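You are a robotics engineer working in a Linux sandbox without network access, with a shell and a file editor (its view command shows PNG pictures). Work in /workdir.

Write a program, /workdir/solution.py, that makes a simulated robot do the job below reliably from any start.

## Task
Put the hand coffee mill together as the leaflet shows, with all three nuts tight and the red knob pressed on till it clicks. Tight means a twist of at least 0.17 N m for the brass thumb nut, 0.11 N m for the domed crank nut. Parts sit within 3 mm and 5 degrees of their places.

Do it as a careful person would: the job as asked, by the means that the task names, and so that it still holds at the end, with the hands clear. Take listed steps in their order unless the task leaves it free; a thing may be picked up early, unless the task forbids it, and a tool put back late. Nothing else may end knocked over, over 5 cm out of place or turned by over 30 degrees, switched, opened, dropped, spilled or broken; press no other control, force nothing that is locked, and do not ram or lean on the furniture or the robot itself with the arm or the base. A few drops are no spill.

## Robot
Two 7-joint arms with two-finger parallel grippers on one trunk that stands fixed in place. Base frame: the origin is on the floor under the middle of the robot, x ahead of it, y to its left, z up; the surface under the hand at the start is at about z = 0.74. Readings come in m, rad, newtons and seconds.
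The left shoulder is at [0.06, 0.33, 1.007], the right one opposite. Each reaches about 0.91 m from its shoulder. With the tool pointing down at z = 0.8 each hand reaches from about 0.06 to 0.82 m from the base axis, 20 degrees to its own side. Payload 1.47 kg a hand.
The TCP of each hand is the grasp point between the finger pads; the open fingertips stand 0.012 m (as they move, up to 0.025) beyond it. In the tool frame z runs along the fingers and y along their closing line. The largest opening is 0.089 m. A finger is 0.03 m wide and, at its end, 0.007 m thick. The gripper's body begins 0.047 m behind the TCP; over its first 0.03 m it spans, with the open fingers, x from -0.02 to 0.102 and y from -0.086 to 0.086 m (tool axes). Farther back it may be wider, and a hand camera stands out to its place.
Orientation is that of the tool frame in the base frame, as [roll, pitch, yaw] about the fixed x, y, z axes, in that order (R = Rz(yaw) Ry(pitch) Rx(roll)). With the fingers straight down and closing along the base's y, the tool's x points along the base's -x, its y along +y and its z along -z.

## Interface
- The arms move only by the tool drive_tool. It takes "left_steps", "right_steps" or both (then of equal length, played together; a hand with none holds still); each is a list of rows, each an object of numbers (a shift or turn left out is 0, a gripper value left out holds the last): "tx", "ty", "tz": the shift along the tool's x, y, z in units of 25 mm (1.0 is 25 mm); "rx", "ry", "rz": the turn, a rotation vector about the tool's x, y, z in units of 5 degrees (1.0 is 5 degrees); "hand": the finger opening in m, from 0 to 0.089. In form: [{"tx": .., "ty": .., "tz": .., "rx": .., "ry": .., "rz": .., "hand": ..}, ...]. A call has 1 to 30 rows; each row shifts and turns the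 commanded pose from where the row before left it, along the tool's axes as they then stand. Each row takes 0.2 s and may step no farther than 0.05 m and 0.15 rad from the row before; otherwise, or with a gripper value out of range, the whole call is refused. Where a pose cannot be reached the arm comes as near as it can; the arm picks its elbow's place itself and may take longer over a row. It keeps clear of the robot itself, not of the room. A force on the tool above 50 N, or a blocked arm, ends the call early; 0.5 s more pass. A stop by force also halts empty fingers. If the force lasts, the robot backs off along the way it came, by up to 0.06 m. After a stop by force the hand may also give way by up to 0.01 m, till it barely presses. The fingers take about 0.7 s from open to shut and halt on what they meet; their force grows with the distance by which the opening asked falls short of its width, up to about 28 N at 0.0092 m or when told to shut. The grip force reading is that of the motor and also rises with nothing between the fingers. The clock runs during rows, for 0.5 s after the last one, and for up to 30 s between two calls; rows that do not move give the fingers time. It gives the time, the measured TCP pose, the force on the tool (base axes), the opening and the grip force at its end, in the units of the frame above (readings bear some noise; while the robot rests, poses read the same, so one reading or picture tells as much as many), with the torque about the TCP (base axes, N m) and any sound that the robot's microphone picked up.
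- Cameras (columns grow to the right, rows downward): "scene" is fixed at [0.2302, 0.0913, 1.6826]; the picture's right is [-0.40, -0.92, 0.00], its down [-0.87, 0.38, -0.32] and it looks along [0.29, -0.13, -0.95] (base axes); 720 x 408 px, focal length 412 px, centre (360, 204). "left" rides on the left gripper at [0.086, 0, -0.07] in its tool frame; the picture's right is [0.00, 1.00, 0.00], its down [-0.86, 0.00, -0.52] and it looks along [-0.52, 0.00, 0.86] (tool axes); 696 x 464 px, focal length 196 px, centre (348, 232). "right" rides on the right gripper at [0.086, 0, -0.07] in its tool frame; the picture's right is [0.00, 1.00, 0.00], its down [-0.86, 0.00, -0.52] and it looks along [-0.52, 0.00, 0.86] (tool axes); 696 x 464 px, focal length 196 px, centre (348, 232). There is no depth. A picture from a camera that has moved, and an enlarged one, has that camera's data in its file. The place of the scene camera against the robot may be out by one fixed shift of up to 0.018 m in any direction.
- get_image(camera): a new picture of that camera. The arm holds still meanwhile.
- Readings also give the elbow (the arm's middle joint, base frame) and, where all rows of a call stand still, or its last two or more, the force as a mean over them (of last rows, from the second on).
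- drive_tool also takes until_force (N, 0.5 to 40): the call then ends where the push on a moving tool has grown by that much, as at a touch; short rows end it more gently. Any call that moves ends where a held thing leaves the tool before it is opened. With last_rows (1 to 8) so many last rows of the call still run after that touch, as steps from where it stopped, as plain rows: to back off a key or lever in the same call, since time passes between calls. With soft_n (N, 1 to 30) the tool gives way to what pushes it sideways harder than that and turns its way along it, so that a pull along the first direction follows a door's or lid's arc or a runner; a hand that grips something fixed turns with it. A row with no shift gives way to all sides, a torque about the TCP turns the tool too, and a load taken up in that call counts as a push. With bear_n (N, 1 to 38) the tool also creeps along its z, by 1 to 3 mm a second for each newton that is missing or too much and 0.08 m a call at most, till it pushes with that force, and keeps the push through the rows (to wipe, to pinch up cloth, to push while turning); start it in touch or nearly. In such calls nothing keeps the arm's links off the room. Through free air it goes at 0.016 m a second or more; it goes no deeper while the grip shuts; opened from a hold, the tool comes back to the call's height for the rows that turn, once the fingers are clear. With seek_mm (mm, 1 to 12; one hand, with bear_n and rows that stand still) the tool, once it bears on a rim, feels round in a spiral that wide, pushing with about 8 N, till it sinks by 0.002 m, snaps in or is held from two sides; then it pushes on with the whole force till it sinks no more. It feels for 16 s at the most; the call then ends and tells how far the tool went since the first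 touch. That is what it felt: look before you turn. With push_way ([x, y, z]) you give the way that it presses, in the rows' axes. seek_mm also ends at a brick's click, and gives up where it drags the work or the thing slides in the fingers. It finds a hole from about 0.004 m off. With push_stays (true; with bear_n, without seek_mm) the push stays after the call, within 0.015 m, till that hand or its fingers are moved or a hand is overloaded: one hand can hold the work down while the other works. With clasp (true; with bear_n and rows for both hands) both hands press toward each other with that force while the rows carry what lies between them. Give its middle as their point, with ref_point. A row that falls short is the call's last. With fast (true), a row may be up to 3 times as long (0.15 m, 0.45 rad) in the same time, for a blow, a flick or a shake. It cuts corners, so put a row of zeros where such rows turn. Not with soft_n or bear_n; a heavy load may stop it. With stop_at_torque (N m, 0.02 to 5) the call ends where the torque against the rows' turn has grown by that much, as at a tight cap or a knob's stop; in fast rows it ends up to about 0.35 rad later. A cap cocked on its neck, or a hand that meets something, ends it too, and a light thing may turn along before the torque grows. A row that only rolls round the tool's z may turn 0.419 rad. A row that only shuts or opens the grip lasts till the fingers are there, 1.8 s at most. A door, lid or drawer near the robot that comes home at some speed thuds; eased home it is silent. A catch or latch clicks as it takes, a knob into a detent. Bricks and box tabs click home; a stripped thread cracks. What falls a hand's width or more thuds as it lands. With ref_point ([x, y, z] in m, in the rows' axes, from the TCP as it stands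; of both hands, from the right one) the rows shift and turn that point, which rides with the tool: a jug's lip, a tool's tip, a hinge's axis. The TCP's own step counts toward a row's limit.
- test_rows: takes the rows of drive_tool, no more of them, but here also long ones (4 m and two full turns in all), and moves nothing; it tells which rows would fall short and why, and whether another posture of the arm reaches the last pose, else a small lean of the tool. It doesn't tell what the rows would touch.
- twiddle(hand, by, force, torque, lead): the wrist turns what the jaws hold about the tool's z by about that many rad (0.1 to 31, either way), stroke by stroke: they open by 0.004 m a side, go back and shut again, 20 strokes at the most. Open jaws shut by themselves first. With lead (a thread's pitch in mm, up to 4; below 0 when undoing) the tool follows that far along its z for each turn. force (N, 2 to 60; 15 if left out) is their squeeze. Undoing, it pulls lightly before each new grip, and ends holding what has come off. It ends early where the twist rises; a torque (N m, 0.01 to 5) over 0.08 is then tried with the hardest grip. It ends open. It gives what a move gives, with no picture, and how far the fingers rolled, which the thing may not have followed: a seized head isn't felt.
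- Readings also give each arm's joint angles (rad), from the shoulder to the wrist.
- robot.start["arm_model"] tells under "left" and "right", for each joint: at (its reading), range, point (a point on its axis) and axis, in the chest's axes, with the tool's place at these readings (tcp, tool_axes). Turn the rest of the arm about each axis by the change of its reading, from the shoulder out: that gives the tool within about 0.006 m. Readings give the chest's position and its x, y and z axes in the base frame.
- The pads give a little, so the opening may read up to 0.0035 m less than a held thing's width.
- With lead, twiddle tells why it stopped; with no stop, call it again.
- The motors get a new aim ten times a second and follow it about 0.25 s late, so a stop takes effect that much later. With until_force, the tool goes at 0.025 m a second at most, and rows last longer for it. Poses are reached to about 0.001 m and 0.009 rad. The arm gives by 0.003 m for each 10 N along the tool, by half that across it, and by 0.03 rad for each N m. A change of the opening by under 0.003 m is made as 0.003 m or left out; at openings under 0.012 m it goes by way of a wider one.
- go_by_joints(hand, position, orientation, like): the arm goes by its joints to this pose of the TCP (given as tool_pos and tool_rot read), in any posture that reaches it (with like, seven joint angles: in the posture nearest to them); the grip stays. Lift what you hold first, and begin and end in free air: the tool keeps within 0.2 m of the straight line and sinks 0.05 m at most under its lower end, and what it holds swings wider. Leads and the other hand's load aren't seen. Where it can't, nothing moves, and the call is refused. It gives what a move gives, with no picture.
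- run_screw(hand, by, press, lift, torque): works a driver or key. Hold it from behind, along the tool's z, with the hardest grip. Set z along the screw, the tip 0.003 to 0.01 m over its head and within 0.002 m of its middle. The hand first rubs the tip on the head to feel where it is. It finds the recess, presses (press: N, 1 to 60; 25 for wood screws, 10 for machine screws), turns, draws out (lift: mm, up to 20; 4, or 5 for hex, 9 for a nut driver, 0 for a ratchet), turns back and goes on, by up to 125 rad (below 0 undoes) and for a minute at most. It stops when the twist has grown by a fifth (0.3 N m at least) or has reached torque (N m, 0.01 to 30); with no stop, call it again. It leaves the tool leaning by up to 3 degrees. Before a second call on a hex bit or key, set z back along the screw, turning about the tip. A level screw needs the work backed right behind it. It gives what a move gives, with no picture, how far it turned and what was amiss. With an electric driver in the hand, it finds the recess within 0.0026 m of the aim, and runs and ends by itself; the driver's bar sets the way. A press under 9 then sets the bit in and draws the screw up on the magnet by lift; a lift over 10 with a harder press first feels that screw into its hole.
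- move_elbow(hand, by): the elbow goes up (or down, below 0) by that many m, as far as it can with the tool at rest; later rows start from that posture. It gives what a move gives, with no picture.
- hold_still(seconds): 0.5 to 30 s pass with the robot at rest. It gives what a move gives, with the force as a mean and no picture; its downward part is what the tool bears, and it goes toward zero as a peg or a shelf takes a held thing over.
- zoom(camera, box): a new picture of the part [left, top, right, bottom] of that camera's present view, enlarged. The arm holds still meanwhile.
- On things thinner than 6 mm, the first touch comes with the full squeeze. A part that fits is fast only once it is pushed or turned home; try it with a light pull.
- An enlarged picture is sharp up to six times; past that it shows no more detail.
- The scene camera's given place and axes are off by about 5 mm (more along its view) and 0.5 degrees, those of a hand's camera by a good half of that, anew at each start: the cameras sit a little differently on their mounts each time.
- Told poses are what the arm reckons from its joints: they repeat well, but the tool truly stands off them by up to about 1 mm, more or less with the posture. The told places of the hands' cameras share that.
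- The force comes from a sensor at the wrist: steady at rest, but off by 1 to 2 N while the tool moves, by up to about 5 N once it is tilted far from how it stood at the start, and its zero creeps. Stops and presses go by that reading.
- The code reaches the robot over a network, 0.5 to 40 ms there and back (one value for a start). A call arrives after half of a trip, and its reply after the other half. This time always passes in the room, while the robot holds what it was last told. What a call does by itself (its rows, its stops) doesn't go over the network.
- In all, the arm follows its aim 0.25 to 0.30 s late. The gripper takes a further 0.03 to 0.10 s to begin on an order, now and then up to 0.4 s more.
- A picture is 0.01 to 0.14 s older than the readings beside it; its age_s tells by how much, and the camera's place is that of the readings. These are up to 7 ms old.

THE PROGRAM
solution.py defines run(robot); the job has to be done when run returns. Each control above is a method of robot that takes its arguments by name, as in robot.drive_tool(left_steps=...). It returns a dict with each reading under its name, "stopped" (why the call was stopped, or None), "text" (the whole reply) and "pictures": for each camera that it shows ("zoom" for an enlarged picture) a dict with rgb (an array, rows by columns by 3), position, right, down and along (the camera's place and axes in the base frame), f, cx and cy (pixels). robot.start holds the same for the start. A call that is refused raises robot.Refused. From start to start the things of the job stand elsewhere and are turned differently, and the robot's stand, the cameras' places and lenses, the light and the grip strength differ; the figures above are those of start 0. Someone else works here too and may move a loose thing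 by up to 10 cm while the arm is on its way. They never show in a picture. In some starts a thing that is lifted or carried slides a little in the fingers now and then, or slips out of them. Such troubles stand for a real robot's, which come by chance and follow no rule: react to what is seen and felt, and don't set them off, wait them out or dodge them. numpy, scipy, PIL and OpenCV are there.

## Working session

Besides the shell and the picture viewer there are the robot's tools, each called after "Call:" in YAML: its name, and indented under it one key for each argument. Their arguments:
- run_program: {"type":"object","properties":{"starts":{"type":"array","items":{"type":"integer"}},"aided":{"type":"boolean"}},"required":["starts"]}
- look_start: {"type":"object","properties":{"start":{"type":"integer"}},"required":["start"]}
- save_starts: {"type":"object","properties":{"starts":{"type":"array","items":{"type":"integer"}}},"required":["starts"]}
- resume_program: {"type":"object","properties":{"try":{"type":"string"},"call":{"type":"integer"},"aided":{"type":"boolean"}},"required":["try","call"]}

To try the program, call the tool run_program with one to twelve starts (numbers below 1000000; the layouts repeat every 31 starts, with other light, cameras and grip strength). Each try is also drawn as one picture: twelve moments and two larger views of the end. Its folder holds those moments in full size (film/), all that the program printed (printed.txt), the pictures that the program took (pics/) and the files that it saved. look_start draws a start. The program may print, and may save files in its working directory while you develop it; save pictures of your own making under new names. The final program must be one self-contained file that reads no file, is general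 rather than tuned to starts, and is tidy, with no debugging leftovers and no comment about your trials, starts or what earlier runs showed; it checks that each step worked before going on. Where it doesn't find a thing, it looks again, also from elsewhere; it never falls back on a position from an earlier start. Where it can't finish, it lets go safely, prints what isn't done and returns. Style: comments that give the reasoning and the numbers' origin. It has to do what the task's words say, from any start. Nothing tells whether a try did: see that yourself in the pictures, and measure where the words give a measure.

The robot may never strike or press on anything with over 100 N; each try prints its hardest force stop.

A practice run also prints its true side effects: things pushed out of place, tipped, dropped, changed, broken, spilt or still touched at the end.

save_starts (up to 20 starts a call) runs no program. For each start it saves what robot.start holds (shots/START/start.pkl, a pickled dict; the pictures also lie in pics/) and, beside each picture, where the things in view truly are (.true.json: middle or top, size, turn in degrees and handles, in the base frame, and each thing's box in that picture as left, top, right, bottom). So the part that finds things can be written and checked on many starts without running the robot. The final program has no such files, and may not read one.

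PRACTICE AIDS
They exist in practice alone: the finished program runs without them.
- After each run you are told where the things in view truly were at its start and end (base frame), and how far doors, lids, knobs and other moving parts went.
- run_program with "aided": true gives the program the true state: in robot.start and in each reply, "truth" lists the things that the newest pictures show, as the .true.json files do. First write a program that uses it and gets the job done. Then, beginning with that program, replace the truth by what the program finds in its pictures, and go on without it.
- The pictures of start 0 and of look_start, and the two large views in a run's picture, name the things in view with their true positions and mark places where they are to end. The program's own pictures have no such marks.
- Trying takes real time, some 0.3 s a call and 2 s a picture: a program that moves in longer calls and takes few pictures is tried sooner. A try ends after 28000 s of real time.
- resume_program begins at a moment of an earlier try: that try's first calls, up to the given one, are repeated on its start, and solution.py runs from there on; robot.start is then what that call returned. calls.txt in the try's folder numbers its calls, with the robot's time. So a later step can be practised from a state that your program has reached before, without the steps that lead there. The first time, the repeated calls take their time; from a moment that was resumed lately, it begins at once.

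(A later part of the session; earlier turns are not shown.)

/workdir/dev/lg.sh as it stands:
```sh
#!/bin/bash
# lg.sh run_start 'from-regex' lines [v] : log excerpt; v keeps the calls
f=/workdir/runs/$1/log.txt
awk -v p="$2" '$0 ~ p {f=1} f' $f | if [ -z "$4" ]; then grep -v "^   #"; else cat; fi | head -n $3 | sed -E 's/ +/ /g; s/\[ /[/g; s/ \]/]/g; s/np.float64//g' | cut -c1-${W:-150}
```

View /tmp/m1.png

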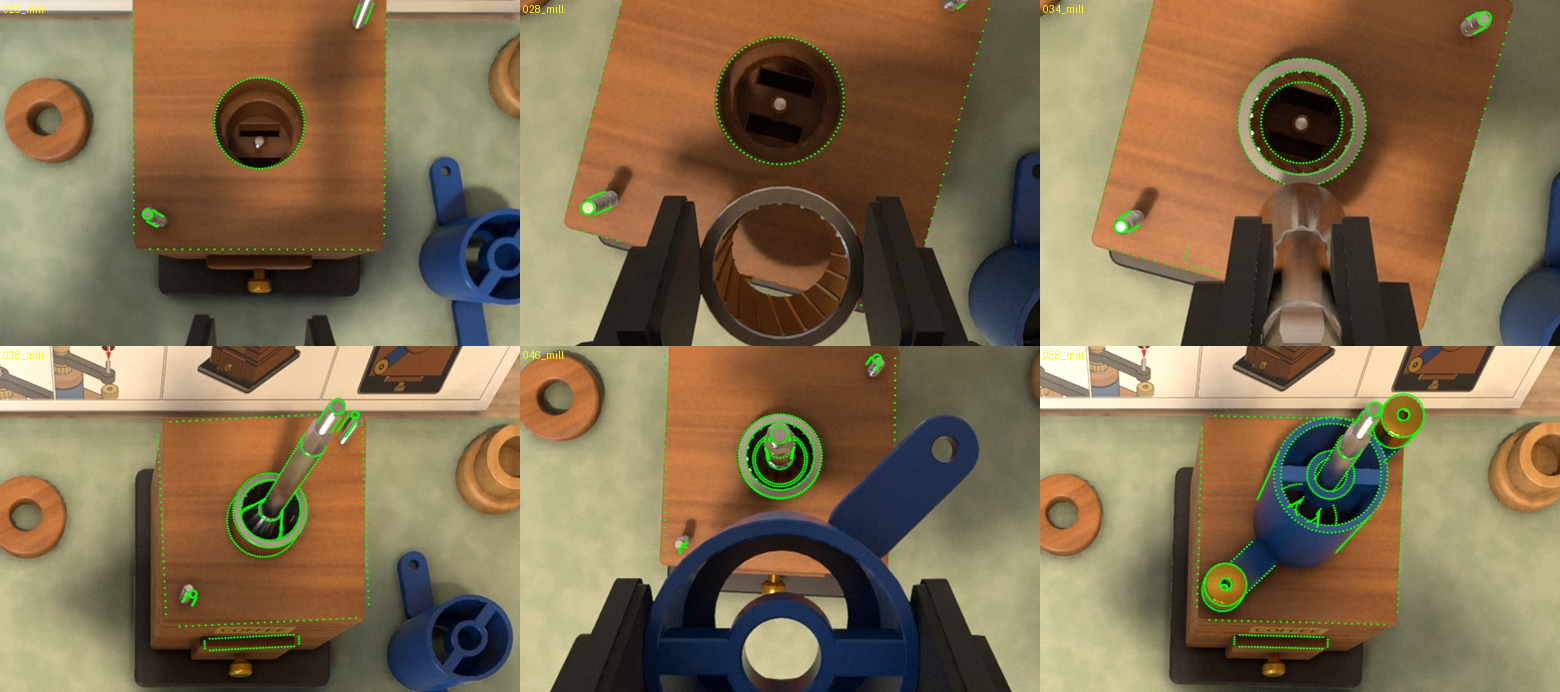

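```bash
cd /workdir; for s in 32 46; do W=130 dev/lg.sh 041_start$s '== put the ring' 75 v | awk '/^mill/{f=1} f' | grep -v "^ T" | sed -E 's/M\[.*//; s/\{.*\}//' | awk 'NR<8 || /insert/ || /after/ {print; next} {last=$0} /drive 1[0-9]|drive [5-9]/{print}' | head -34; done
```

```text
mill [719.05 15.7 740.] [-0.42 1.31 0.] 0.0 sup 0.64
 #154 t286.4 r drive 2 p[714.2 12.6 878.5] F[0.3, 0.0, -1.8] 
 #155 t287.4 r drive 2  p[714.2 12.4 872.1] F[0.2, 0.0, -2.1] 
 #156 t289.0 r drive 11  p[714.2 12.8 865.1] F[0.1, 0.0, -2.0] 
insert ring burr 0 [0. 0. 0.] short 8.7 [0. -0.4 -0.4]
 #157 t289.8 r drive 1 p[714.4 12.8 867.3] F[0.3, 0.1, -2.1] 
 #158 t290.9 r drive 8  p[714.6 12.9 865.7] F[-0.2, 0.0, -1.3] 
insert ring burr 1 [0. 0. 0.] short 9.3 [-0.3 -0.4 0.3]
 #160 t293.1 r drive 8  p[714.3 12.7 865.6] F[-0.1, -0.6, -1.4] 
insert ring burr 2 [0. 0.8 0.] short 9.2 [-0.2 -1. 0.2]
 #162 t295.4 r drive 8  p[713.3 11.9 864.3] F[0.4, -2.1, -0.6] 
insert ring burr 3 [-0.69 0.4 0.] short 7.9 [0.3 -2.5 1.]
 #164 t297.7 r drive 7  p[713.3 12.5 863.4] F[-0.6, -0.9, -2.1] 
insert ring burr 4 [-0.69 -0.4 0.] short 7.0 [-0.7 -1.3 -0.5]
 #166 t299.8 r drive 7  p[713.7 12.4 863.6] F[-0.4, -0.2, -1.9] 
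insert ring burr 5 [-0. -0.8 0.] short 7.2 [-0.5 -0.6 -0.3]
 #168 t301.8 r drive 7  p[714.4 12.8 864.7] F[-0.4, -0.4, -1.4] 
insert ring burr 6 [0.69 -0.4 0.] short 8.3 [-0.5 -0.8 0.2]
 #170 t304.0 r drive 7  p[714.6 12.9 864.9] F[-0.4, -0.7, -1.0] 
insert ring burr 7 [0.69 0.4 0.] short 8.5 [-0.5 -1.1 0.6]
 #172 t306.0 r drive 7  p[714.7 15.4 868.] F[0.9, -0.7, -1.0] 
insert ring burr 8 [0. 1.7 0.] short 11.6 [0.8 -1.1 0.6]
 #174 t308.4 r drive 9  p[712.5 12.3 862.2] F[0.3, -1.7, -2.3] 
insert ring burr 9 [-1.2 1.2 0.] short 5.8 [0.2 -2.1 -0.7]
 #176 t310.5 r drive 6  p[712.4 12.5 864.3] F[1.5, -1.9, -2.9] 
insert ring burr 10 [-1.7 0. 0.] short 7.9 [1.4 -2.3 -1.3]
 #178 t313.7 r drive 8  p[713.3 12.4 858.3] F[1.1, 0.5, -1.0] 
insert ring burr 11 [-1.2 -1.2 0.] short 1.9 [1. 0.1 0.6]
after ring burr [-0.6 -0.15 -0.23] sup 0.48
mill [668.83 65.8 740.] [-0.28 0.99 0.] -0.0 sup 0.76
 #98 t206.8 r drive 2 p[663.5 63. 877.2] F[-0.3, 0.1, -1.2] 
 #99 t207.7 r drive 2  p[664. 63.5 872.1] F[-0.1, 0.1, -1.1] 
 #100 t209.4 r drive 10  p[663.8 63.1 865.1] F[-0.2, -0.5, -0.9] 
insert ring burr 0 [0. 0. 0.] short 9.0 [0. -0.6 0.5]
 #101 t210.2 r drive 1 p[663.8 63.3 867.] F[0.1, 0.1, -1.2] 
 #102 t211.6 r drive 8  p[663.7 62.9 864.4] F[-0.4, -0.3, -0.9] 
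insert ring burr 1 [0. 0. 0.] short 8.3 [-0.2 -0.4 0.5]
 #104 t213.9 r drive 7  p[664.4 63. 864.4] F[-0.4, -0.5, -0.1] 
insert ring burr 2 [0. 0.8 0.] short 8.3 [-0.2 -0.6 1.3]
 #106 t216.0 r drive 7  p[664.1 63. 864.6] F[0.3, -1.1, 0.1] 
insert ring burr 3 [-0.69 0.4 0.] short 8.5 [0.5 -1.2 1.5]
 #108 t218.4 r drive 7  p[662.8 62. 862.1] F[-0.8, -0.1, -1.6] 
insert ring burr 4 [-0.69 -0.4 0.] short 6.0 [-0.6 -0.2 -0.2]
 #110 t220.4 r drive 7  p[663.5 62.6 864.] F[-0.9, -0.3, -0.4] 
insert ring burr 5 [-0. -0.8 0.] short 7.9 [-0.7 -0.4 1.]
 #112 t222.4 r drive 7  p[664.7 63. 865.] F[-0.5, 0.0, 0.1] 
insert ring burr 6 [0.69 -0.4 0.] short 8.9 [-0.3 -0.1 1.5]
 #114 t224.7 r drive 8  p[664.7 63.3 864.8] F[-0.5, -0.1, 0.4] 
insert ring burr 7 [0.69 0.4 0.] short 8.7 [-0.3 -0.2 1.8]
 #116 t226.9 r drive 8  p[664.6 64.3 865.6] F[-0.3, -0.5, 0.2] 
insert ring burr 8 [0. 1.7 0.] short 9.5 [-0.1 -0.6 1.6]
 #118 t229.0 r drive 8  p[662.9 64.5 866.5] F[0.1, 0.0, 0.4] 
insert ring burr 9 [-1.2 1.2 0.] short 10.4 [0.3 -0.1 1.8]
 #120 t231.3 r drive 8  p[662.3 62.8 863.2] F[-0.2, -0.3, -1.4] 
insert ring burr 10 [-1.7 0. 0.] short 7.1 [0. -0.4 0.]
 #122 t234.0 r drive 7  p[663.6 62.6 855.6] F[0.6, 0.7, 3.5] 
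insert ring burr 11 [-1.2 -1.2 0.] short -0.5 [0.8 0.6 4.9]
```

```bash
cd /workdir && wc -l dev/p*.py dev/dbg.py dev/truth.py dev/off.py && cat dev/build.sh && cat dev/p1_arm.py
```

```text
   261 dev/p1_arm.py
   327 dev/p2_vision.py
    54 dev/p3_parts.py
   204 dev/p4_room.py
    97 dev/p5_find.py
   234 dev/p6_hands.py
   283 dev/p7_bench.py
   369 dev/p8_job.py
    51 dev/dbg.py
    46 dev/truth.py
    41 dev/off.py
  1967 total
#!/bin/bash
# build.sh ['RESUME="..."; LAST=3'] : development build
cd /workdir/dev
(cat p[1-9]_*.py dbg.py truth.py; echo "$1") > ../solution.py && python3 -m py_compile ../solution.py && wc -l ../solution.py
"""Puts the hand coffee mill together in the order of its leaflet.

Lengths are in mm and angles in rad, in the base frame, unless a comment says otherwise.
The sizes of parts and hand were measured on enlarged, rectified camera pictures.
"""
import cv2
import numpy as np
from scipy.optimize import least_squares, linear_sum_assignment
from scipy.spatial.transform import Rotation

deg = np.radians
BENCH = 740.0                      # height of the bench top
UP = np.array([0.0, 0.0, 1.0])


class Trouble(Exception):
    """A step did not go as planned; the text says how."""


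# ---------------------------------------------------------------- geometry

def spin(vector):
    """The rotation matrix of a rotation vector."""
    return Rotation.from_rotvec(vector).as_matrix()


def spin_of(matrix):
    """The rotation vector of a rotation matrix."""
    return Rotation.from_matrix(matrix).as_rotvec()


def yawed(angle):
    return spin(UP * angle)


def heading(angle):
    return np.array([np.cos(angle), np.sin(angle), 0.0])


def wrap(angle, period=2 * np.pi):
    return (angle + period / 2) % period - period / 2


def unit(v):
    return v / np.maximum(np.linalg.norm(v, axis=-1, keepdims=True), 1e-9)


class Pose:
    """A place and an orientation; a @ b is b carried along with a."""

    def __init__(self, p, R=None):
        self.p = np.array(p, float)
        self.R = np.eye(3) if R is None else np.array(R, float)

    def __matmul__(self, other):
        return Pose(self.p + self.R @ other.p, self.R @ other.R)

    def __add__(self, shift):
        return Pose(self.p + shift, self.R)

    def __sub__(self, shift):
        return Pose(self.p - shift, self.R)

    def inverse(self):
        return Pose(-self.R.T @ self.p, self.R.T)

    def outward(self, points):
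        return np.asarray(points) @ self.R.T + self.p

    def inward(self, points):
        return (points - self.p) @ self.R

    def turned(self, vector, about):
        R = spin(vector)
        return Pose(about + R @ (self.p - about), R @ self.R)

    @property
    def yaw(self):
        return np.arctan2(self.R[1, 0], self.R[0, 0])

    @property
    def tilt(self):
        return np.arccos(np.clip(self.R[2, 2], -1, 1))


def between(a, b, share):
    return Pose(a.p + share * (b.p - a.p), spin(share * spin_of(b.R @ a.R.T)) @ a.R)


def attitude(azimuth, lean):
    """Tool axes with the fingers leaning from straight down toward `azimuth`.

    The camera is on the upper side, so a lean lifts it clear of the work, and the
    closing line stays level, so upright parts are gripped squarely at any lean.
    """
    return yawed(azimuth) @ spin([0, -lean, 0]) @ np.diag([1.0, -1.0, -1.0])


# ---------------------------------------------------------------- the arms

CAMERA_PITCH = deg(31.13)          # the hand camera looks this far back toward the fingers
CAMERA = Pose([86, 0, -70], np.array([[0, 1, 0],
                                      [-np.cos(CAMERA_PITCH), 0, -np.sin(CAMERA_PITCH)],
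                                      [-np.sin(CAMERA_PITCH), 0, np.cos(CAMERA_PITCH)]]).T)
WIDE_OPEN = 88.7
ROW_TURN = 0.13                    # a little under the most that a row may turn


def tip_reach(width):
    """How far the fingertips stand beyond the TCP: they swing on links 54.7 mm long."""
    return 25 - 54.7 + np.sqrt(54.7 ** 2 - (width / 2 - 9.1) ** 2)


class Arm:
    """One arm: its latest readings, its kinematics and its plain moves."""

    def __init__(self, robot, side, start):
        self.robot, self.side = robot, side
        self.sign = 1 if side == "left" else -1
        self.camera = CAMERA       # in the tool frame, until it is calibrated
        self.wood = None           # the tint that the mill's lid has in this camera
        self.load = self.held = None       # the part in the fingers, and its pose in the tool frame
        self.read(start)
        self.aim, self.idle_force = self.tool, self.force
        model, chest = start["arm_model"][side], np.array(start["chest position"])
        self.q0 = np.array(model["at"])
        self.limits = np.array(model["range"])
        self.points = (np.array(model["point"]) + chest) * 1000
        self.axes = unit(np.array(model["axis"]))
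        self.tool0 = Pose((np.array(model["tcp"]) + chest) * 1000, self.tool.R)

    def read(self, reply):
        get = lambda name: np.array(reply[f"{self.side}_{name}"], float)
        self.tool = Pose(get("tool_pos") * 1000, Rotation.from_euler("xyz", get("tool_rot")).as_matrix())
        self.force, self.moment = get("contact_force"), get("moment")
        self.width, self.q = float(get("width")) * 1000, get("joint angles")
        self.stopped, self.text = reply.get("stopped"), reply.get("text", "")

    def forward(self, q):
        """Tool places, tool axes, joint points and joint axes for rows of joint angles."""
        R, t = np.tile(np.eye(3), (len(q), 1, 1)), np.zeros((len(q), 3))
        points, axes = [], []
        for point, axis, angle in zip(self.points, self.axes, (q - self.q0).T):
            points.append(R @ point + t)
            axes.append(R @ axis)
            R = R @ spin(axis * angle[:, None])
            t = points[-1] - R @ point
        return R @ self.tool0.p + t, R @ self.tool0.R, np.stack(points, 1), np.stack(axes, 1)

    def solve(self, poses, q, rounds=40):
        """Joint angles for the poses, by damped least squares from the rows of q.

        The spare freedom keeps the elbow upright (third joint near zero). Also gives how
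        well each posture serves: 0 if it misses its pose or is close to a joint's end or
        to full stretch, else the Jacobian's smallest singular value.
        """
        p, R = np.array([a.p for a in poses]), np.array([a.R for a in poses])
        q = np.array(q, float)
        for i in range(rounds + 1):
            p1, R1, points, axes = self.forward(q)
            error = np.c_[(p - p1) / 1000, 0.3 * spin_of(R @ R1.transpose(0, 2, 1))]
            J = np.concatenate([np.cross(axes, p1[:, None] - points) / 1000, 0.3 * axes], 2)
            JJ = J.transpose(0, 2, 1) @ J
            if i == rounds:
                break
            late = i >= rounds - 6
            inverse = J @ np.linalg.inv(JJ + (1e-5 if late else 3e-4) * np.eye(6))
            bias = np.zeros_like(q)
            bias[:, 2] = 0 if late else -0.3 * q[:, 2]
            step = bias + np.einsum("nij,nj->ni", inverse, error - np.einsum("nij,ni->nj", J, bias))
            step *= np.minimum(1, 0.5 / np.maximum(np.abs(step).max(1, keepdims=True), 1e-9))
            q = np.clip(q + step, self.limits[:, 0], self.limits[:, 1])
        room = np.minimum(q - self.limits[:, 0], self.limits[:, 1] - q).min(1)
        good = (np.linalg.norm(error, axis=1) < 5e-4) & (room > 0.12) & (q[:, 3] > 0.6) & (np.abs(q[:, 2]) < 1)
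        return q, good * np.sqrt(np.linalg.eigvalsh(JJ)[:, 0].clip(0))

    def postures(self, poses):
        """The best joint angles for each pose, tried from several postures of the wrist."""
        wrists = [(0, 0.8, 0), (0, 0.8, 2.3), (0, 0.8, -2.3), (1.2, 0.8, -1.2), (-1.2, 0.8, 1.2), (0, -0.7, 0)]
        seeds = []
        for pose in poses:
            x, y, _ = pose.p - 200 * pose.R[:, 2] - self.points[0]
            seeds += [(-self.sign * np.arctan2(y, x), 0.3, 0, 1.8, *wrist) for wrist in wrists]
        q, merit = self.solve([pose for pose in poses for _ in wrists], seeds)
        rank = np.where(merit > 0, merit - 0.012 * np.abs(q[:, 4]) - 0.003 * np.abs(q[:, 6]), -1)
        best = rank.reshape(len(poses), -1).argmax(1) + len(wrists) * np.arange(len(poses))
        return q[best], merit[best]

    def drive(self, poses, hand=None, **options):
        """Leads the tool through the poses, one row each (units: 25 mm and 5 degrees)."""
        rows = []
        for last, pose in zip([self.aim] + poses, poses):
            step = last.inverse() @ pose
            values = np.r_[step.p / 25, spin_of(step.R) / deg(5)].round(6)
            rows.append(dict(zip(("tx", "ty", "tz", "rx", "ry", "rz"), map(float, values))))
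        if hand is not None:
            rows[0]["hand"] = min(hand, WIDE_OPEN) / 1000
        self.read(self.robot.drive_tool(**{self.side + "_steps": rows}, **options))
        # Rows count from the commanded pose. A stop leaves that on the rows' way, as far as the tool got.
        if {"bear_n", "soft_n"} & set(options) or "is now the measured one" in self.text:
            self.aim = self.tool
        elif self.stopped:
            way = [between(a, b, k) for a, b in zip([self.aim] + poses, poses) for k in np.linspace(0, 1, 21)]
            self.aim = min(way, key=lambda pose: np.linalg.norm(np.r_[pose.p - self.tool.p, 60 * (pose.R - self.tool.R).ravel()]))
        else:
            self.aim = poses[-1]
        # Some calls shift it unseen. The joints follow to 0.5 mm and 6 mrad, and give under a
        # push; any larger gap is taken to be such a shift.
        give = max(np.linalg.norm(self.force - self.idle_force) - 1.2, 0)
        shift, turn = self.tool.p - self.aim.p, spin_of(self.tool.R @ self.aim.R.T)
        shift -= shift.clip(-0.5 - give, 0.5 + give)
        turn -= turn.clip(-0.006 - 0.003 * give, 0.006 + 0.003 * give)
        self.aim = self.aim.turned(turn, self.aim.p) + shift
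        self.check_load()

    def check_load(self):
        if self.load and self.width < 4:
            part, self.load = self.load, None
            part.pose, part.lost = self.tool @ self.held, True
            raise Trouble(f"the {part.kind.name} slipped out of the fingers")

    def follow(self, poses, **options):
        """Drives any number of rows; a stop ends them."""
        for i in range(0, len(poses), 30):
            self.drive(poses[i:i + 30], **options)
            if self.stopped:
                break

    def move(self, goal, step=35.0, **options):
        """Goes straight to the goal in rows of at most `step`."""
        gap = self.aim.inverse() @ goal
        n = int(max(np.linalg.norm(gap.p) / step - 1e-6, np.linalg.norm(spin_of(gap.R)) / ROW_TURN)) + 1
        self.follow([between(self.aim, goal, k / n) for k in range(1, n + 1)], **options)

    def swing(self, goal, q):
        """Goes to the goal along the curve that turning all joints evenly to `q` gives, slower with a load.

        Such a curve keeps off the joints' ends, and as rows it is followed exactly.
        """
        p, R, _, _ = self.forward(np.linspace(self.q, q, 41))
        shifts = np.linalg.norm(np.diff(p, axis=0), axis=1) / (24 if self.load else 40)
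        turns = np.linalg.norm(spin_of(R[1:] @ R[:-1].transpose(0, 2, 1)), axis=1) / ROW_TURN
        p, R, _, _ = self.forward(np.linspace(self.q, q, int(40 * max(*shifts, *turns)) + 2))
        self.follow([*map(Pose, p[1:-1], R[1:-1]), goal])
        self.idle_force = self.force
        if self.stopped or np.linalg.norm(self.tool.p - goal.p) > 5:
            raise Trouble(f"the {self.side} arm did not get to {goal.p.round()}")

    def grip(self, width):
        self.drive([self.aim], hand=width)

    def picture(self, box):
        return View(self.robot.zoom(camera=self.side, box=box)["pictures"]["zoom"], self)

    def look(self, centre, radius):
        """An enlarged picture that holds a ball of this radius round `centre`."""
        x, y, z = (self.tool @ self.camera).inward(np.asarray(centre, float))
        half = int(np.clip(196 * radius * (x * x + y * y + z * z) / max(z, 20) ** 3, 39, 232))
        u = int(np.clip(348 + 196 * x / z, 1.5 * half, 696 - 1.5 * half))
        v = int(np.clip(232 + 196 * y / z, half, 464 - half))
        return self.picture([max(0, u - 3 * half // 2), v - half, min(696, u + 3 * half // 2), v + half])
```

```bash
cd /workdir && cat dev/p2_vision.py dev/p3_parts.py
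```

```text
# ---------------------------------------------------------------- pictures

def hand_blocks(width):
    """The hand as boxes (low corner, high corner) in the tool frame, fingers first."""
    h, tip = width / 2, tip_reach(width)
    finger = [((-15.5, h, tip - 18), (15.5, h + 7, tip + 1)),
              ((-15.5, h, tip - 38), (15.5, h + 12, tip - 18)),
              ((-19, h, -48), (19, h + 14, tip - 38))]
    # The outer link runs slantwise from the finger's root to an elbow beside the body.
    ys, zs = np.linspace(h + 12, 50 + 0.42 * width, 5), np.r_[np.linspace(tip - 38, -37 - 0.3 * width, 5)[:-1], -80]
    finger += [((-14, ys[k] - 10, zs[k + 1]), (14, ys[k + 1], zs[k])) for k in range(4)]
    mirrored = [((a[0], -b[1], a[2]), (b[0], -a[1], b[2])) for a, b in finger]
    body = [((-31, -53, -90), (31, 53, -47)), ((-38, -50, -150), (38, 50, -90)),
            ((-72, -28, -128), (-38, 28, -78))]
    return np.array(finger + mirrored + body, float)


class View:
    """A picture of a hand camera, with the place of the hand as it was taken."""

    def __init__(self, picture, arm):
        self.rgb, self.f = picture["rgb"], picture["f"]
        self.centre = np.array([picture["cx"], picture["cy"]]) - 0.5     # pixel indices
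        self.tool, self.width, self.eye, self.wood = arm.tool, arm.width, arm.tool @ arm.camera, arm.wood
        self.screens = []          # solids that hide what lies behind them
        # In the logarithm an edge is as strong in the arm's shadow as in full light.
        self.log = cv2.GaussianBlur(np.log(self.rgb.astype(np.float32) + 12), (0, 0), 0.9)

    def project(self, points, eye=None):
        v = (eye or self.eye).inward(points)
        return self.centre + self.f * v[..., :2] / np.maximum(v[..., 2:], 1)

    def sample(self, uv, image=None):
        uv = uv.astype(np.float32)
        return cv2.remap(self.log if image is None else image, uv[..., 0], uv[..., 1],
                         cv2.INTER_LINEAR, borderMode=cv2.BORDER_REPLICATE)

    def shows(self, points):
        """Which points lie in the picture and not behind the hand."""
        uv = self.project(points)
        seen = ((uv > 4) & (uv < np.array(self.rgb.shape[1::-1]) - 5)).all(1)
        eye = self.tool.inward(self.eye.p)
        ray = self.tool.inward(points) - eye + 1e-6
        for low, high in hand_blocks(self.width + 1)[:-2]:
            a, b = (low - [1, 0, 0] - eye) / ray, (high + [1, 0, 1] - eye) / ray
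            enter, leave = np.minimum(a, b).max(1), np.maximum(a, b).min(1)
            seen &= (enter > leave) | (enter > 1) | (leave < 0)
        for solid in self.screens:
            sight = self.eye.p + unit(points - self.eye.p)[:, None] * np.arange(60, 170, 3)[:, None]
            seen &= solid.distance(sight).min(1) > 1
        return seen

    def normals(self, points, tangents, eye=None):
        """Pixels of edge points, and the unit normals of the edges there."""
        uv = self.project(points, eye)
        along = unit(self.project(points + 0.05 * tangents, eye) - uv)
        return uv, np.c_[-along[:, 1], along[:, 0]]

    def nearest_edges(self, uv, normals, reach, rising=False):
        """Offset (pixels) and strength of the best edge within `reach` along each normal."""
        steps = np.arange(-int(2 * reach) - 2, int(2 * reach) + 3) / 2
        cut = self.sample(uv[:, None] + steps[None, :, None] * normals[:, None])
        slope = cut[:, 2:] - cut[:, :-2]
        slope = slope.mean(2).clip(0) if rising else np.sqrt((slope ** 2).mean(2))
        peak = (slope[:, 1:-1] >= slope[:, :-2]) & (slope[:, 1:-1] > slope[:, 2:])
        # Near edges are preferred, so that a strong neighbour does not draw the model off.
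        k = (np.sqrt(slope[:, 1:-1]) * peak * np.exp(-0.7 * (steps[2:-2] / reach) ** 2)).argmax(1)
        i = np.arange(len(uv))
        before, at, after = slope[i, k], slope[i, k + 1], slope[i, k + 2]
        shift = (0.25 * (before - after) / np.minimum(before - 2 * at + after, -1e-6)).clip(-0.5, 0.5)
        return steps[k + 2] + shift, at * peak[i, k]

    def tint(self, points):
        """The median colour at the points, as logarithms: red to green, green to blue, brightness."""
        colours = self.sample(self.project(points)[None])[0]
        return np.median(np.c_[-np.diff(colours), colours.mean(1)], 0)


def edge_field(image, blur, floor):
    """The gradient with its angle doubled, so that it is the same for light-to-dark and dark-to-light.

    Its length tends to 1 for slopes above `floor` (per pixel).
    """
    smooth, mean = cv2.GaussianBlur(image, (0, 0), blur), np.full((1, 3), 1 / 3)
    gx, gy = cv2.Sobel(smooth, -1, 1, 0, scale=1 / 8), cv2.Sobel(smooth, -1, 0, 1, scale=1 / 8)
    a, b = cv2.transform(gx * gx - gy * gy, mean), cv2.transform(2 * gx * gy, mean)
    size = cv2.magnitude(a, b) + floor ** 2
    return a / size, b / size


def robust_step(J, residuals, weights, scale, pull, widths):
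    """One Gauss-Newton step with Cauchy weights and a prior that pulls by `pull`."""
    w = weights / (1 + (residuals / scale) ** 2)
    prior = 1 / np.square(widths)
    return np.linalg.solve(J.T @ (J * w[:, None]) + np.diag(prior), J.T @ (w * residuals) + prior * pull)


# ---------------------------------------------------------------- camera calibration

def finger_outline(width):
    """Points, tangents and outward directions on the edges that the hand shows its camera."""
    h, tip = width / 2, tip_reach(width)
    lines = [((15, h + 2.8, tip), (15, h + 6.2, tip), (0, 0, 1), 6),                # tip
             ((15, h + 7, tip - 1.5), (15, h + 7, tip - 15.5), (0, 1, 0), 12),      # back, thin part
             ((15, h + 11.55, tip - 20), (15, h + 11.55, tip - 32), (0, 1, 0), 12),  # back, thick part
             ((9, h, tip + 1.2), (-9, h, tip + 1.2), (0, -1, 0), 12),               # end of the pad
             ((-15.5, h, tip - 5), (-15.5, h, tip - 30), (0, -1, 0), 14)]           # far side of the pad
    if width < 60:
        lines.append(((15, h + 9, tip - 18), (15, h + 10.8, tip - 18), (0, 0, 1), 6))   # step in the back
    if width < 30:
        lines.append(((29.9, h + 4, -47), (29.9, h + 14, -47), (-1, 0, 0), 16))     # rim of the white body
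    rows = [np.c_[np.linspace(a, b, n), np.tile(unit(np.subtract(b, a)), (n, 1)), np.tile(out, (n, 1))]
            for a, b, out, n in lines]
    rows = np.vstack(rows)
    rows = np.vstack([rows, rows * np.tile([1, -1, 1], 3)])
    return rows[:, :3], rows[:, 3:6], rows[:, 6:]


def camera_from_fingers(views):
    """The camera's true pose in the tool frame, and the share of finger edges that agree.

    The mount is off by several mm, far more than the fits allow. The black fingers stand at
    known places in the tool frame, right where parts are held, so they make the best gauge.
    """
    outlines = [finger_outline(view.width) for view in views]
    mount = lambda x: Pose(CAMERA.p + CAMERA.R @ x[:3], CAMERA.R @ spin(x[3:]))

    # A first guess: the shift that puts dark just inside the outline and light just outside.
    shifts = np.mgrid[-9:9.1:0.6, -9:9.1:0.6, -12:12.1:2].reshape(3, -1).T
    score = np.zeros(len(shifts))
    for view, (points, _, out) in zip(views, outlines):
        grey = cv2.GaussianBlur(view.log.mean(2), (0, 0), 2)
        keep = points[:, 2] > -40
        light, dark = (view.sample(view.project(side[None] - (shifts @ CAMERA.R.T)[:, None], CAMERA), grey)
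                       for side in ((points + 0.8 * out)[keep], (points - 0.8 * out)[keep]))
        score += (light - dark).clip(-0.3, 0.3).sum(1)
    x = np.r_[shifts[score.argmax()], 0, 0, 0]

    nudges = np.diag([0.01] * 3 + [1e-4] * 3)
    for reach in (10, 10, 7, 5, 4, 3, 3, 2, 2):
        J, offsets, weights = [], [], []
        for view, (points, tangents, out) in zip(views, outlines):
            uv, n = view.normals(points, tangents, mount(x))
            n *= np.sign(((view.project(points + 0.1 * out, mount(x)) - uv) * n).sum(1))[:, None]
            offset, strength = view.nearest_edges(uv, n, reach, rising=True)
            J.append(np.array([((view.project(points, mount(x + d)) - uv) * n).sum(1) / d.sum() for d in nudges]).T)
            offsets.append(offset)
            weights.append(strength > 0.04)
        offsets, weights = np.concatenate(offsets), np.concatenate(weights)
        x += robust_step(np.vstack(J), offsets, weights, reach / 3, -x, [4, 4, 8, 0.01, 0.01, 0.01])
    return mount(x), np.mean(weights & (np.abs(offsets) < 0.8))


def camera_from_parallax(camera, tools, sights):
    """Refines a camera by where it saw the middle of the mill's lid from several tool poses.

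    The fingers leave open a slide along the line of sight and a tilt about their tips.
    Gives the camera and the largest disagreement that remains.
    """
    tips = np.array([0, 0, 15.0])
    mount = lambda x: camera.turned(camera.R @ [x[0], x[1], 0], tips) + x[2] * unit(camera.p - tips)

    def errors(x):
        places = np.array([(tool @ mount(x)).outward(sight) for tool, sight in zip(tools, sights)])
        return np.r_[(places - places.mean(0))[:, :2].ravel(), (places[:, 2] - BENCH - LID) / 2]

    best = least_squares(errors, np.zeros(3), loss="soft_l1", f_scale=0.4)
    return mount(best.x), np.abs(best.fun).max()


# ---------------------------------------------------------------- shapes and their fitting

class Turned:
    """A turned piece: a closed profile of (radius, height) about an upright axis at `at`.

    `rims` are the corners whose circles show as edges; `flanks` are the corners from which a
    straight side runs to the next corner and shows as an outline.
    """

    def __init__(self, profile, rims, flanks=(), at=(0, 0, 0)):
        self.profile, self.rims, self.flanks = np.array(profile, float), rims, flanks
        self.at = np.array(at, float)
        self.low = self.profile[:, 1].min()
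        cells = np.round((self.profile - [0, self.low]) * 10).astype(np.int32)
        solid = np.zeros(cells.max(0)[::-1] + 4, np.uint8)
        cv2.fillPoly(solid, [cells + [0, 1]], 1)
        self.solid = cv2.erode(solid, np.ones((3, 3), np.uint8)) > 0      # cells of 0.1 mm

    def holds(self, points):
        d = points - self.at
        i = np.round((d[..., 2] - self.low) * 10 + 1).astype(int).clip(0, self.solid.shape[0] - 1)
        j = np.round(np.hypot(d[..., 0], d[..., 1]) * 10).astype(int).clip(0, self.solid.shape[1] - 1)
        return self.solid[i, j]

    def edges(self, eye):
        eye = eye - self.at
        points, tangents = [np.zeros((0, 3))], [np.zeros((0, 3))]
        for r, z in self.profile[list(self.rims)]:
            a = np.linspace(0, 2 * np.pi, int(np.clip(5 * r, 24, 90)), endpoint=False)
            points.append(np.c_[r * np.cos(a), r * np.sin(a), np.full_like(a, z)])
            tangents.append(np.c_[-np.sin(a), np.cos(a), np.zeros_like(a)])
        for k in self.flanks:
            (r0, z0), (r1, z1) = self.profile[k], self.profile[k + 1]
            # The outline lies where the surface's normal is square to the line of sight.
            cosine = (r0 + (eye[2] - z0) * (r1 - r0) / (z1 - z0)) / max(np.hypot(*eye[:2]), 1e-6)
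            if abs(cosine) < 0.9:
                for a in np.arctan2(eye[1], eye[0]) + np.arccos(cosine) * np.array([1, -1]):
                    ends = r0 * heading(a) + z0 * UP, r1 * heading(a) + z1 * UP
                    line = np.linspace(*ends, int(np.clip(abs(z1 - z0), 6, 30)))[1:-1]
                    points.append(line)
                    tangents.append(np.tile(unit(ends[1] - ends[0]), (len(line), 1)))
        return np.vstack(points) + self.at, np.vstack(tangents)


class Block:
    """A box-shaped piece that hides what lies behind or in it."""

    def __init__(self, low, high):
        self.low, self.high = np.array(low) + 0.15, np.array(high) - 0.15

    def holds(self, points):
        return ((points > self.low) & (points < self.high)).all(-1)

    def edges(self, eye):
        return np.zeros((0, 3)), np.zeros((0, 3))


class Lines:
    """Straight edges, each given by its two ends."""

    def __init__(self, *lines):
        runs = [np.linspace(a, b, int(np.clip(np.linalg.norm(np.subtract(a, b)) / 2, 6, 30)))[1:-1] for a, b in lines]
        self.points = np.vstack(runs)
        self.tangents = np.vstack([np.tile(unit(run[-1] - run[0]), (len(run), 1)) for run in runs])

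    def holds(self, points):
        return np.zeros(points.shape[:-1], bool)

    def edges(self, eye):
        return self.points, self.tangents


class Moved:
    """A piece of another shape, at that shape's pose."""

    def __init__(self, piece, pose):
        self.piece, self.pose = piece, pose

    def holds(self, points):
        return self.piece.holds(self.pose.inward(points))

    def edges(self, eye):
        points, tangents = self.piece.edges(self.pose.inward(eye))
        return self.pose.outward(points), tangents @ self.pose.R.T


def visible_edges(shape, eye):
    """The edge points of a shape (a list of pieces) that an eye sees, all in the shape's frame."""
    points, tangents = map(np.vstack, zip(*(piece.edges(eye) for piece in shape)))
    sight = points[:, None] + unit(eye - points)[:, None] * np.geomspace(0.6, 130, 70)[:, None]
    free = ~np.any([piece.holds(sight).any(1) for piece in shape], 0)
    return points[free], tangents[free]


def edges_in(view, shape, pose):
    points, tangents = visible_edges(shape, pose.inward(view.eye.p))
    points, tangents = pose.outward(points), tangents @ pose.R.T
    seen = view.shows(points)
    return points[seen], tangents[seen]


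def slide_search(view, shape, poses, axes, reach):
    """Scores and poses, best first: each pose shifted along two axes to where its edges match best."""
    pitch = max(0.3, reach / 16)
    blur = max(0.7 * pitch * view.f / view.eye.inward(poses[0].p)[2], 0.8)        # pixels
    field = np.dstack(edge_field(view.log, blur, 0.03 / blur))
    ticks = np.arange(-reach, reach + 1e-6, pitch)
    shifts = np.stack(np.meshgrid(ticks, ticks), -1).reshape(-1, 2) @ axes
    results = [(0.0, poses[0])]
    for pose in poses:
        points, tangents = edges_in(view, shape, pose)
        if len(points) >= 12:
            every = len(points) // 150 + 1
            _, n = view.normals(points[::every], tangents[::every])
            doubled = np.c_[n[:, 0] ** 2 - n[:, 1] ** 2, 2 * n[:, 0] * n[:, 1]]
            score = (view.sample(view.project(points[::every] + shifts[:, None]), field) * doubled).sum(2).mean(1)
            score -= 0.03 * np.linalg.norm(shifts, axis=1) / reach
            results.append((score.max(), pose + shifts[score.argmax()]))
    return sorted(results, key=lambda result: -result[0])


def fit(views, shape, pose, widths, search=0.0, frame=np.eye(3), pivot=(0, 0, 0), first=1.2):
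    """The pose that lays the shape's edges on those in the pictures, and the share that agree.

    `widths` tells how far the pose may be off: three shifts along and three turns about the
    columns of `frame`, the turns round the shape's point `pivot`. With `search`, the shifts
    along the first two columns are tried out that far to begin with.
    """
    if search:
        pose = slide_search(views[-1], shape, [pose], frame.T[:2], search)[0][1]
    widths, moved, support = np.maximum(widths, 1e-6), np.zeros(6), 0.0
    for reach in np.r_[first, first, np.geomspace(first, 0.3, 6), 0.3]:
        about = pose.outward(np.array(pivot, float))
        J, offsets, weights = [], [], []
        for view in views:
            points, tangents = edges_in(view, shape, pose)
            if len(points) < 12:
                continue
            scale = view.f / view.eye.inward(points)[:, 2].mean()
            uv, n = view.normals(points, tangents)
            offset, strength = view.nearest_edges(uv, n, max(reach * scale, 1.5))
            motions = [np.tile(axis, (len(points), 1)) for axis in frame.T]
            motions += [np.cross(axis, points - about) for axis in frame.T]
            J.append(np.array([((view.project(points + 1e-3 * m) - uv) * n).sum(1) for m in motions]).T * 1e3 / scale)
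            offsets.append(offset / scale)
            weights.append(np.clip(strength / 0.02 - 0.5, 0, 1))
        if not J:
            return pose, 0.0
        J, offsets, weights = np.vstack(J), np.concatenate(offsets), np.concatenate(weights)
        # Neighbouring points share their errors, so all together count as good to 0.04 mm.
        x = robust_step(J, offsets, weights / (0.04 ** 2 * len(offsets) / 2), reach / 2.5, -moved, widths)
        moved += x
        pose = pose.turned(frame @ x[3:], about) + frame @ x[:3]
        support = np.mean(weights * (np.abs(offsets) < max(0.2, 0.8 / scale)))
    return pose, support


# ---------------------------------------------------------------- the mill and its parts
# Each shape has its origin at the middle of its underside, standing as it is fitted. The mill's
# frame is on the bench under the middle of its pocket, x away from the robot.

PLATE, LID, HALF_BOX = 11.5, 85.0, 63.0      # top of the iron plate, top and half width of the box
POCKET_DEPTH, SPINDLE_FOOT = 12.0, 56.0
CRANK_SEAT, HEXAGON_TOP, SPINDLE_TIP = 159.5, 170.0, 184.0
STUDS = np.array([[-49.4, 49.4, 0], [49.4, -49.4, 0]])
STUD_TOP, EAR, EAR_SPAN = 103.0, 6.5, 69.8
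CRANK_LENGTH = 80.0


def stud(at):
    return Turned([(0, LID), (3, LID), (2.8, STUD_TOP - 2), (2.05, STUD_TOP), (0, STUD_TOP)], [3], [1], at)


def square(half, z, cut=4):
    a = half - cut
    return [((s * half, -a, z), (s * half, a, z)) for s in (1, -1)] + [((-a, s * half, z), (a, s * half, z)) for s in (1, -1)]


BOX = [Lines(*square(HALF_BOX, LID - 0.5)), Block((-63, -63, 0), (63, 63, 54)),
       Turned([(22.55, LID - 0.5), (22.55, LID - 12), (17.5, LID - 12), (17.5, 54), (60, 54), (60, LID - 0.5)], [0]),
       *map(stud, STUDS)]
RING = [Turned([(15.55, 0), (21.95, 0), (21.95, 23.4), (21.4, 24), (17.9, 24)], [0, 2, 4])]
SPINDLE = [Turned([(0, 0), (14.2, 0), (14.2, 18), (7, 42), (6.05, 42), (6.05, 103), (5.4, 103), (5.4, 114), (3.8, 114),
                   (3.8, 125), (3, 128), (0, 128)], [2, 3, 5, 10], [2, 4, 8])]
REST = [Turned([(0, 0), (30, 0), (30, 12), (22, 12), (22, 26), (15, 26), (15, 12), (0, 12)], [2, 4, 5])]
HOPPER = [Turned([(23, 0), (29.85, 0), (29.85, 49.5), (26.35, 50)], [2, 3], [1]),
          Turned([(8.42, 40), (12.45, 40), (12.45, 49.7), (8.42, 49.7)], [2, 3]),
          Lines(*[((s * 32, t * 10.1, EAR), (s * 68, t * 10.1, EAR)) for s in (1, -1) for t in (1, -1)]),
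          *[Turned([(4, 0), (10.1, 0), (10.1, EAR), (4, EAR)], [3], at=(s * EAR_SPAN, 0, 0)) for s in (1, -1)]]
THUMB_NUT = [Turned([(3.2, 0), (8, 0), (8, 8), (12.2, 8), (12.2, 18.2), (11.6, 19), (3.35, 19)], [3, 4, 6], [3])]
BUSH = [Turned([(6.35, 0), (8, 0), (8, 8.5), (12, 8.5), (12, 22), (11, 23), (6.35, 23)], [3, 4, 6], [3])]
COVER = [Turned([(12.6, 1.5), (13.5, 0), (29.85, 0), (29.85, 10), (29, 11), (13.5, 11), (12.6, 10)], [0, 3, 6], [2])]
COLLAR = [Turned([(6.25, 0), (15.55, 0), (15.55, 9.7), (7.3, 10), (6.25, 9.2)], [0, 1, 2, 3])]
DOMED_NUT = [Turned([(0, 0), (9, 0), (9, 5), (12.1, 5), (12.1, 17.5), (7.4, 23), (0, 23)], [3, 4, 5], [3])]
KNOB = [Turned([(3, 0), (9, 0), (9, 17), (14, 22), (14, 33), (9, 38), (0, 38), (0, 16), (3, 16)],
               [1, 3, 4, 5], [1, 2, 3, 4])]
# The crank's origin is under its hexagonal hole; its x runs toward the knob's pin.
HEXAGON = [6.45 * heading(k * np.pi / 3) + 10 * UP for k in range(7)]
CRANK_HUB = [Turned([(5.6, 0), (12.45, 0), (12.45, 10), (5.6, 10)], [1, 2]), Lines(*zip(HEXAGON, HEXAGON[1:]))]
CRANK_ARM = [Turned([(0, 0), (9.55, 0), (9.55, 10), (3, 10), (3, 26), (2, 27), (0, 27)], [1, 2, 5], [3], (CRANK_LENGTH, 0, 0)),
             Block((9, -6, 3), (CRANK_LENGTH, 6, 10.3)),
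             Lines(*[((13, s * 6, 10), (CRANK_LENGTH - 9, s * 6, 10)) for s in (1, -1)])]
# The drawer's origin is where tray and front meet; its x runs the way that it slides in.
TRAY, TRAY_HALF, TRAY_HIGH = 86.0, 27.5, 31.0
DRAWER = [Block((-8, -32.5, 0), (0, 32.5, 39)),
          Lines(*[((3, s * y, TRAY_HIGH), (TRAY - 3, s * y, TRAY_HIGH)) for s in (1, -1) for y in (TRAY_HALF, 24)],
                *[((x, -24, TRAY_HIGH), (x, 24, TRAY_HIGH)) for x in (TRAY, TRAY - 3.5)],
                *[((x, -31, 38.5), (x, 31, 38.5)) for x in (0, -8)],
                *[((-8, s * 32.5, 38.5), (0, s * 32.5, 38.5)) for s in (1, -1)])]
```

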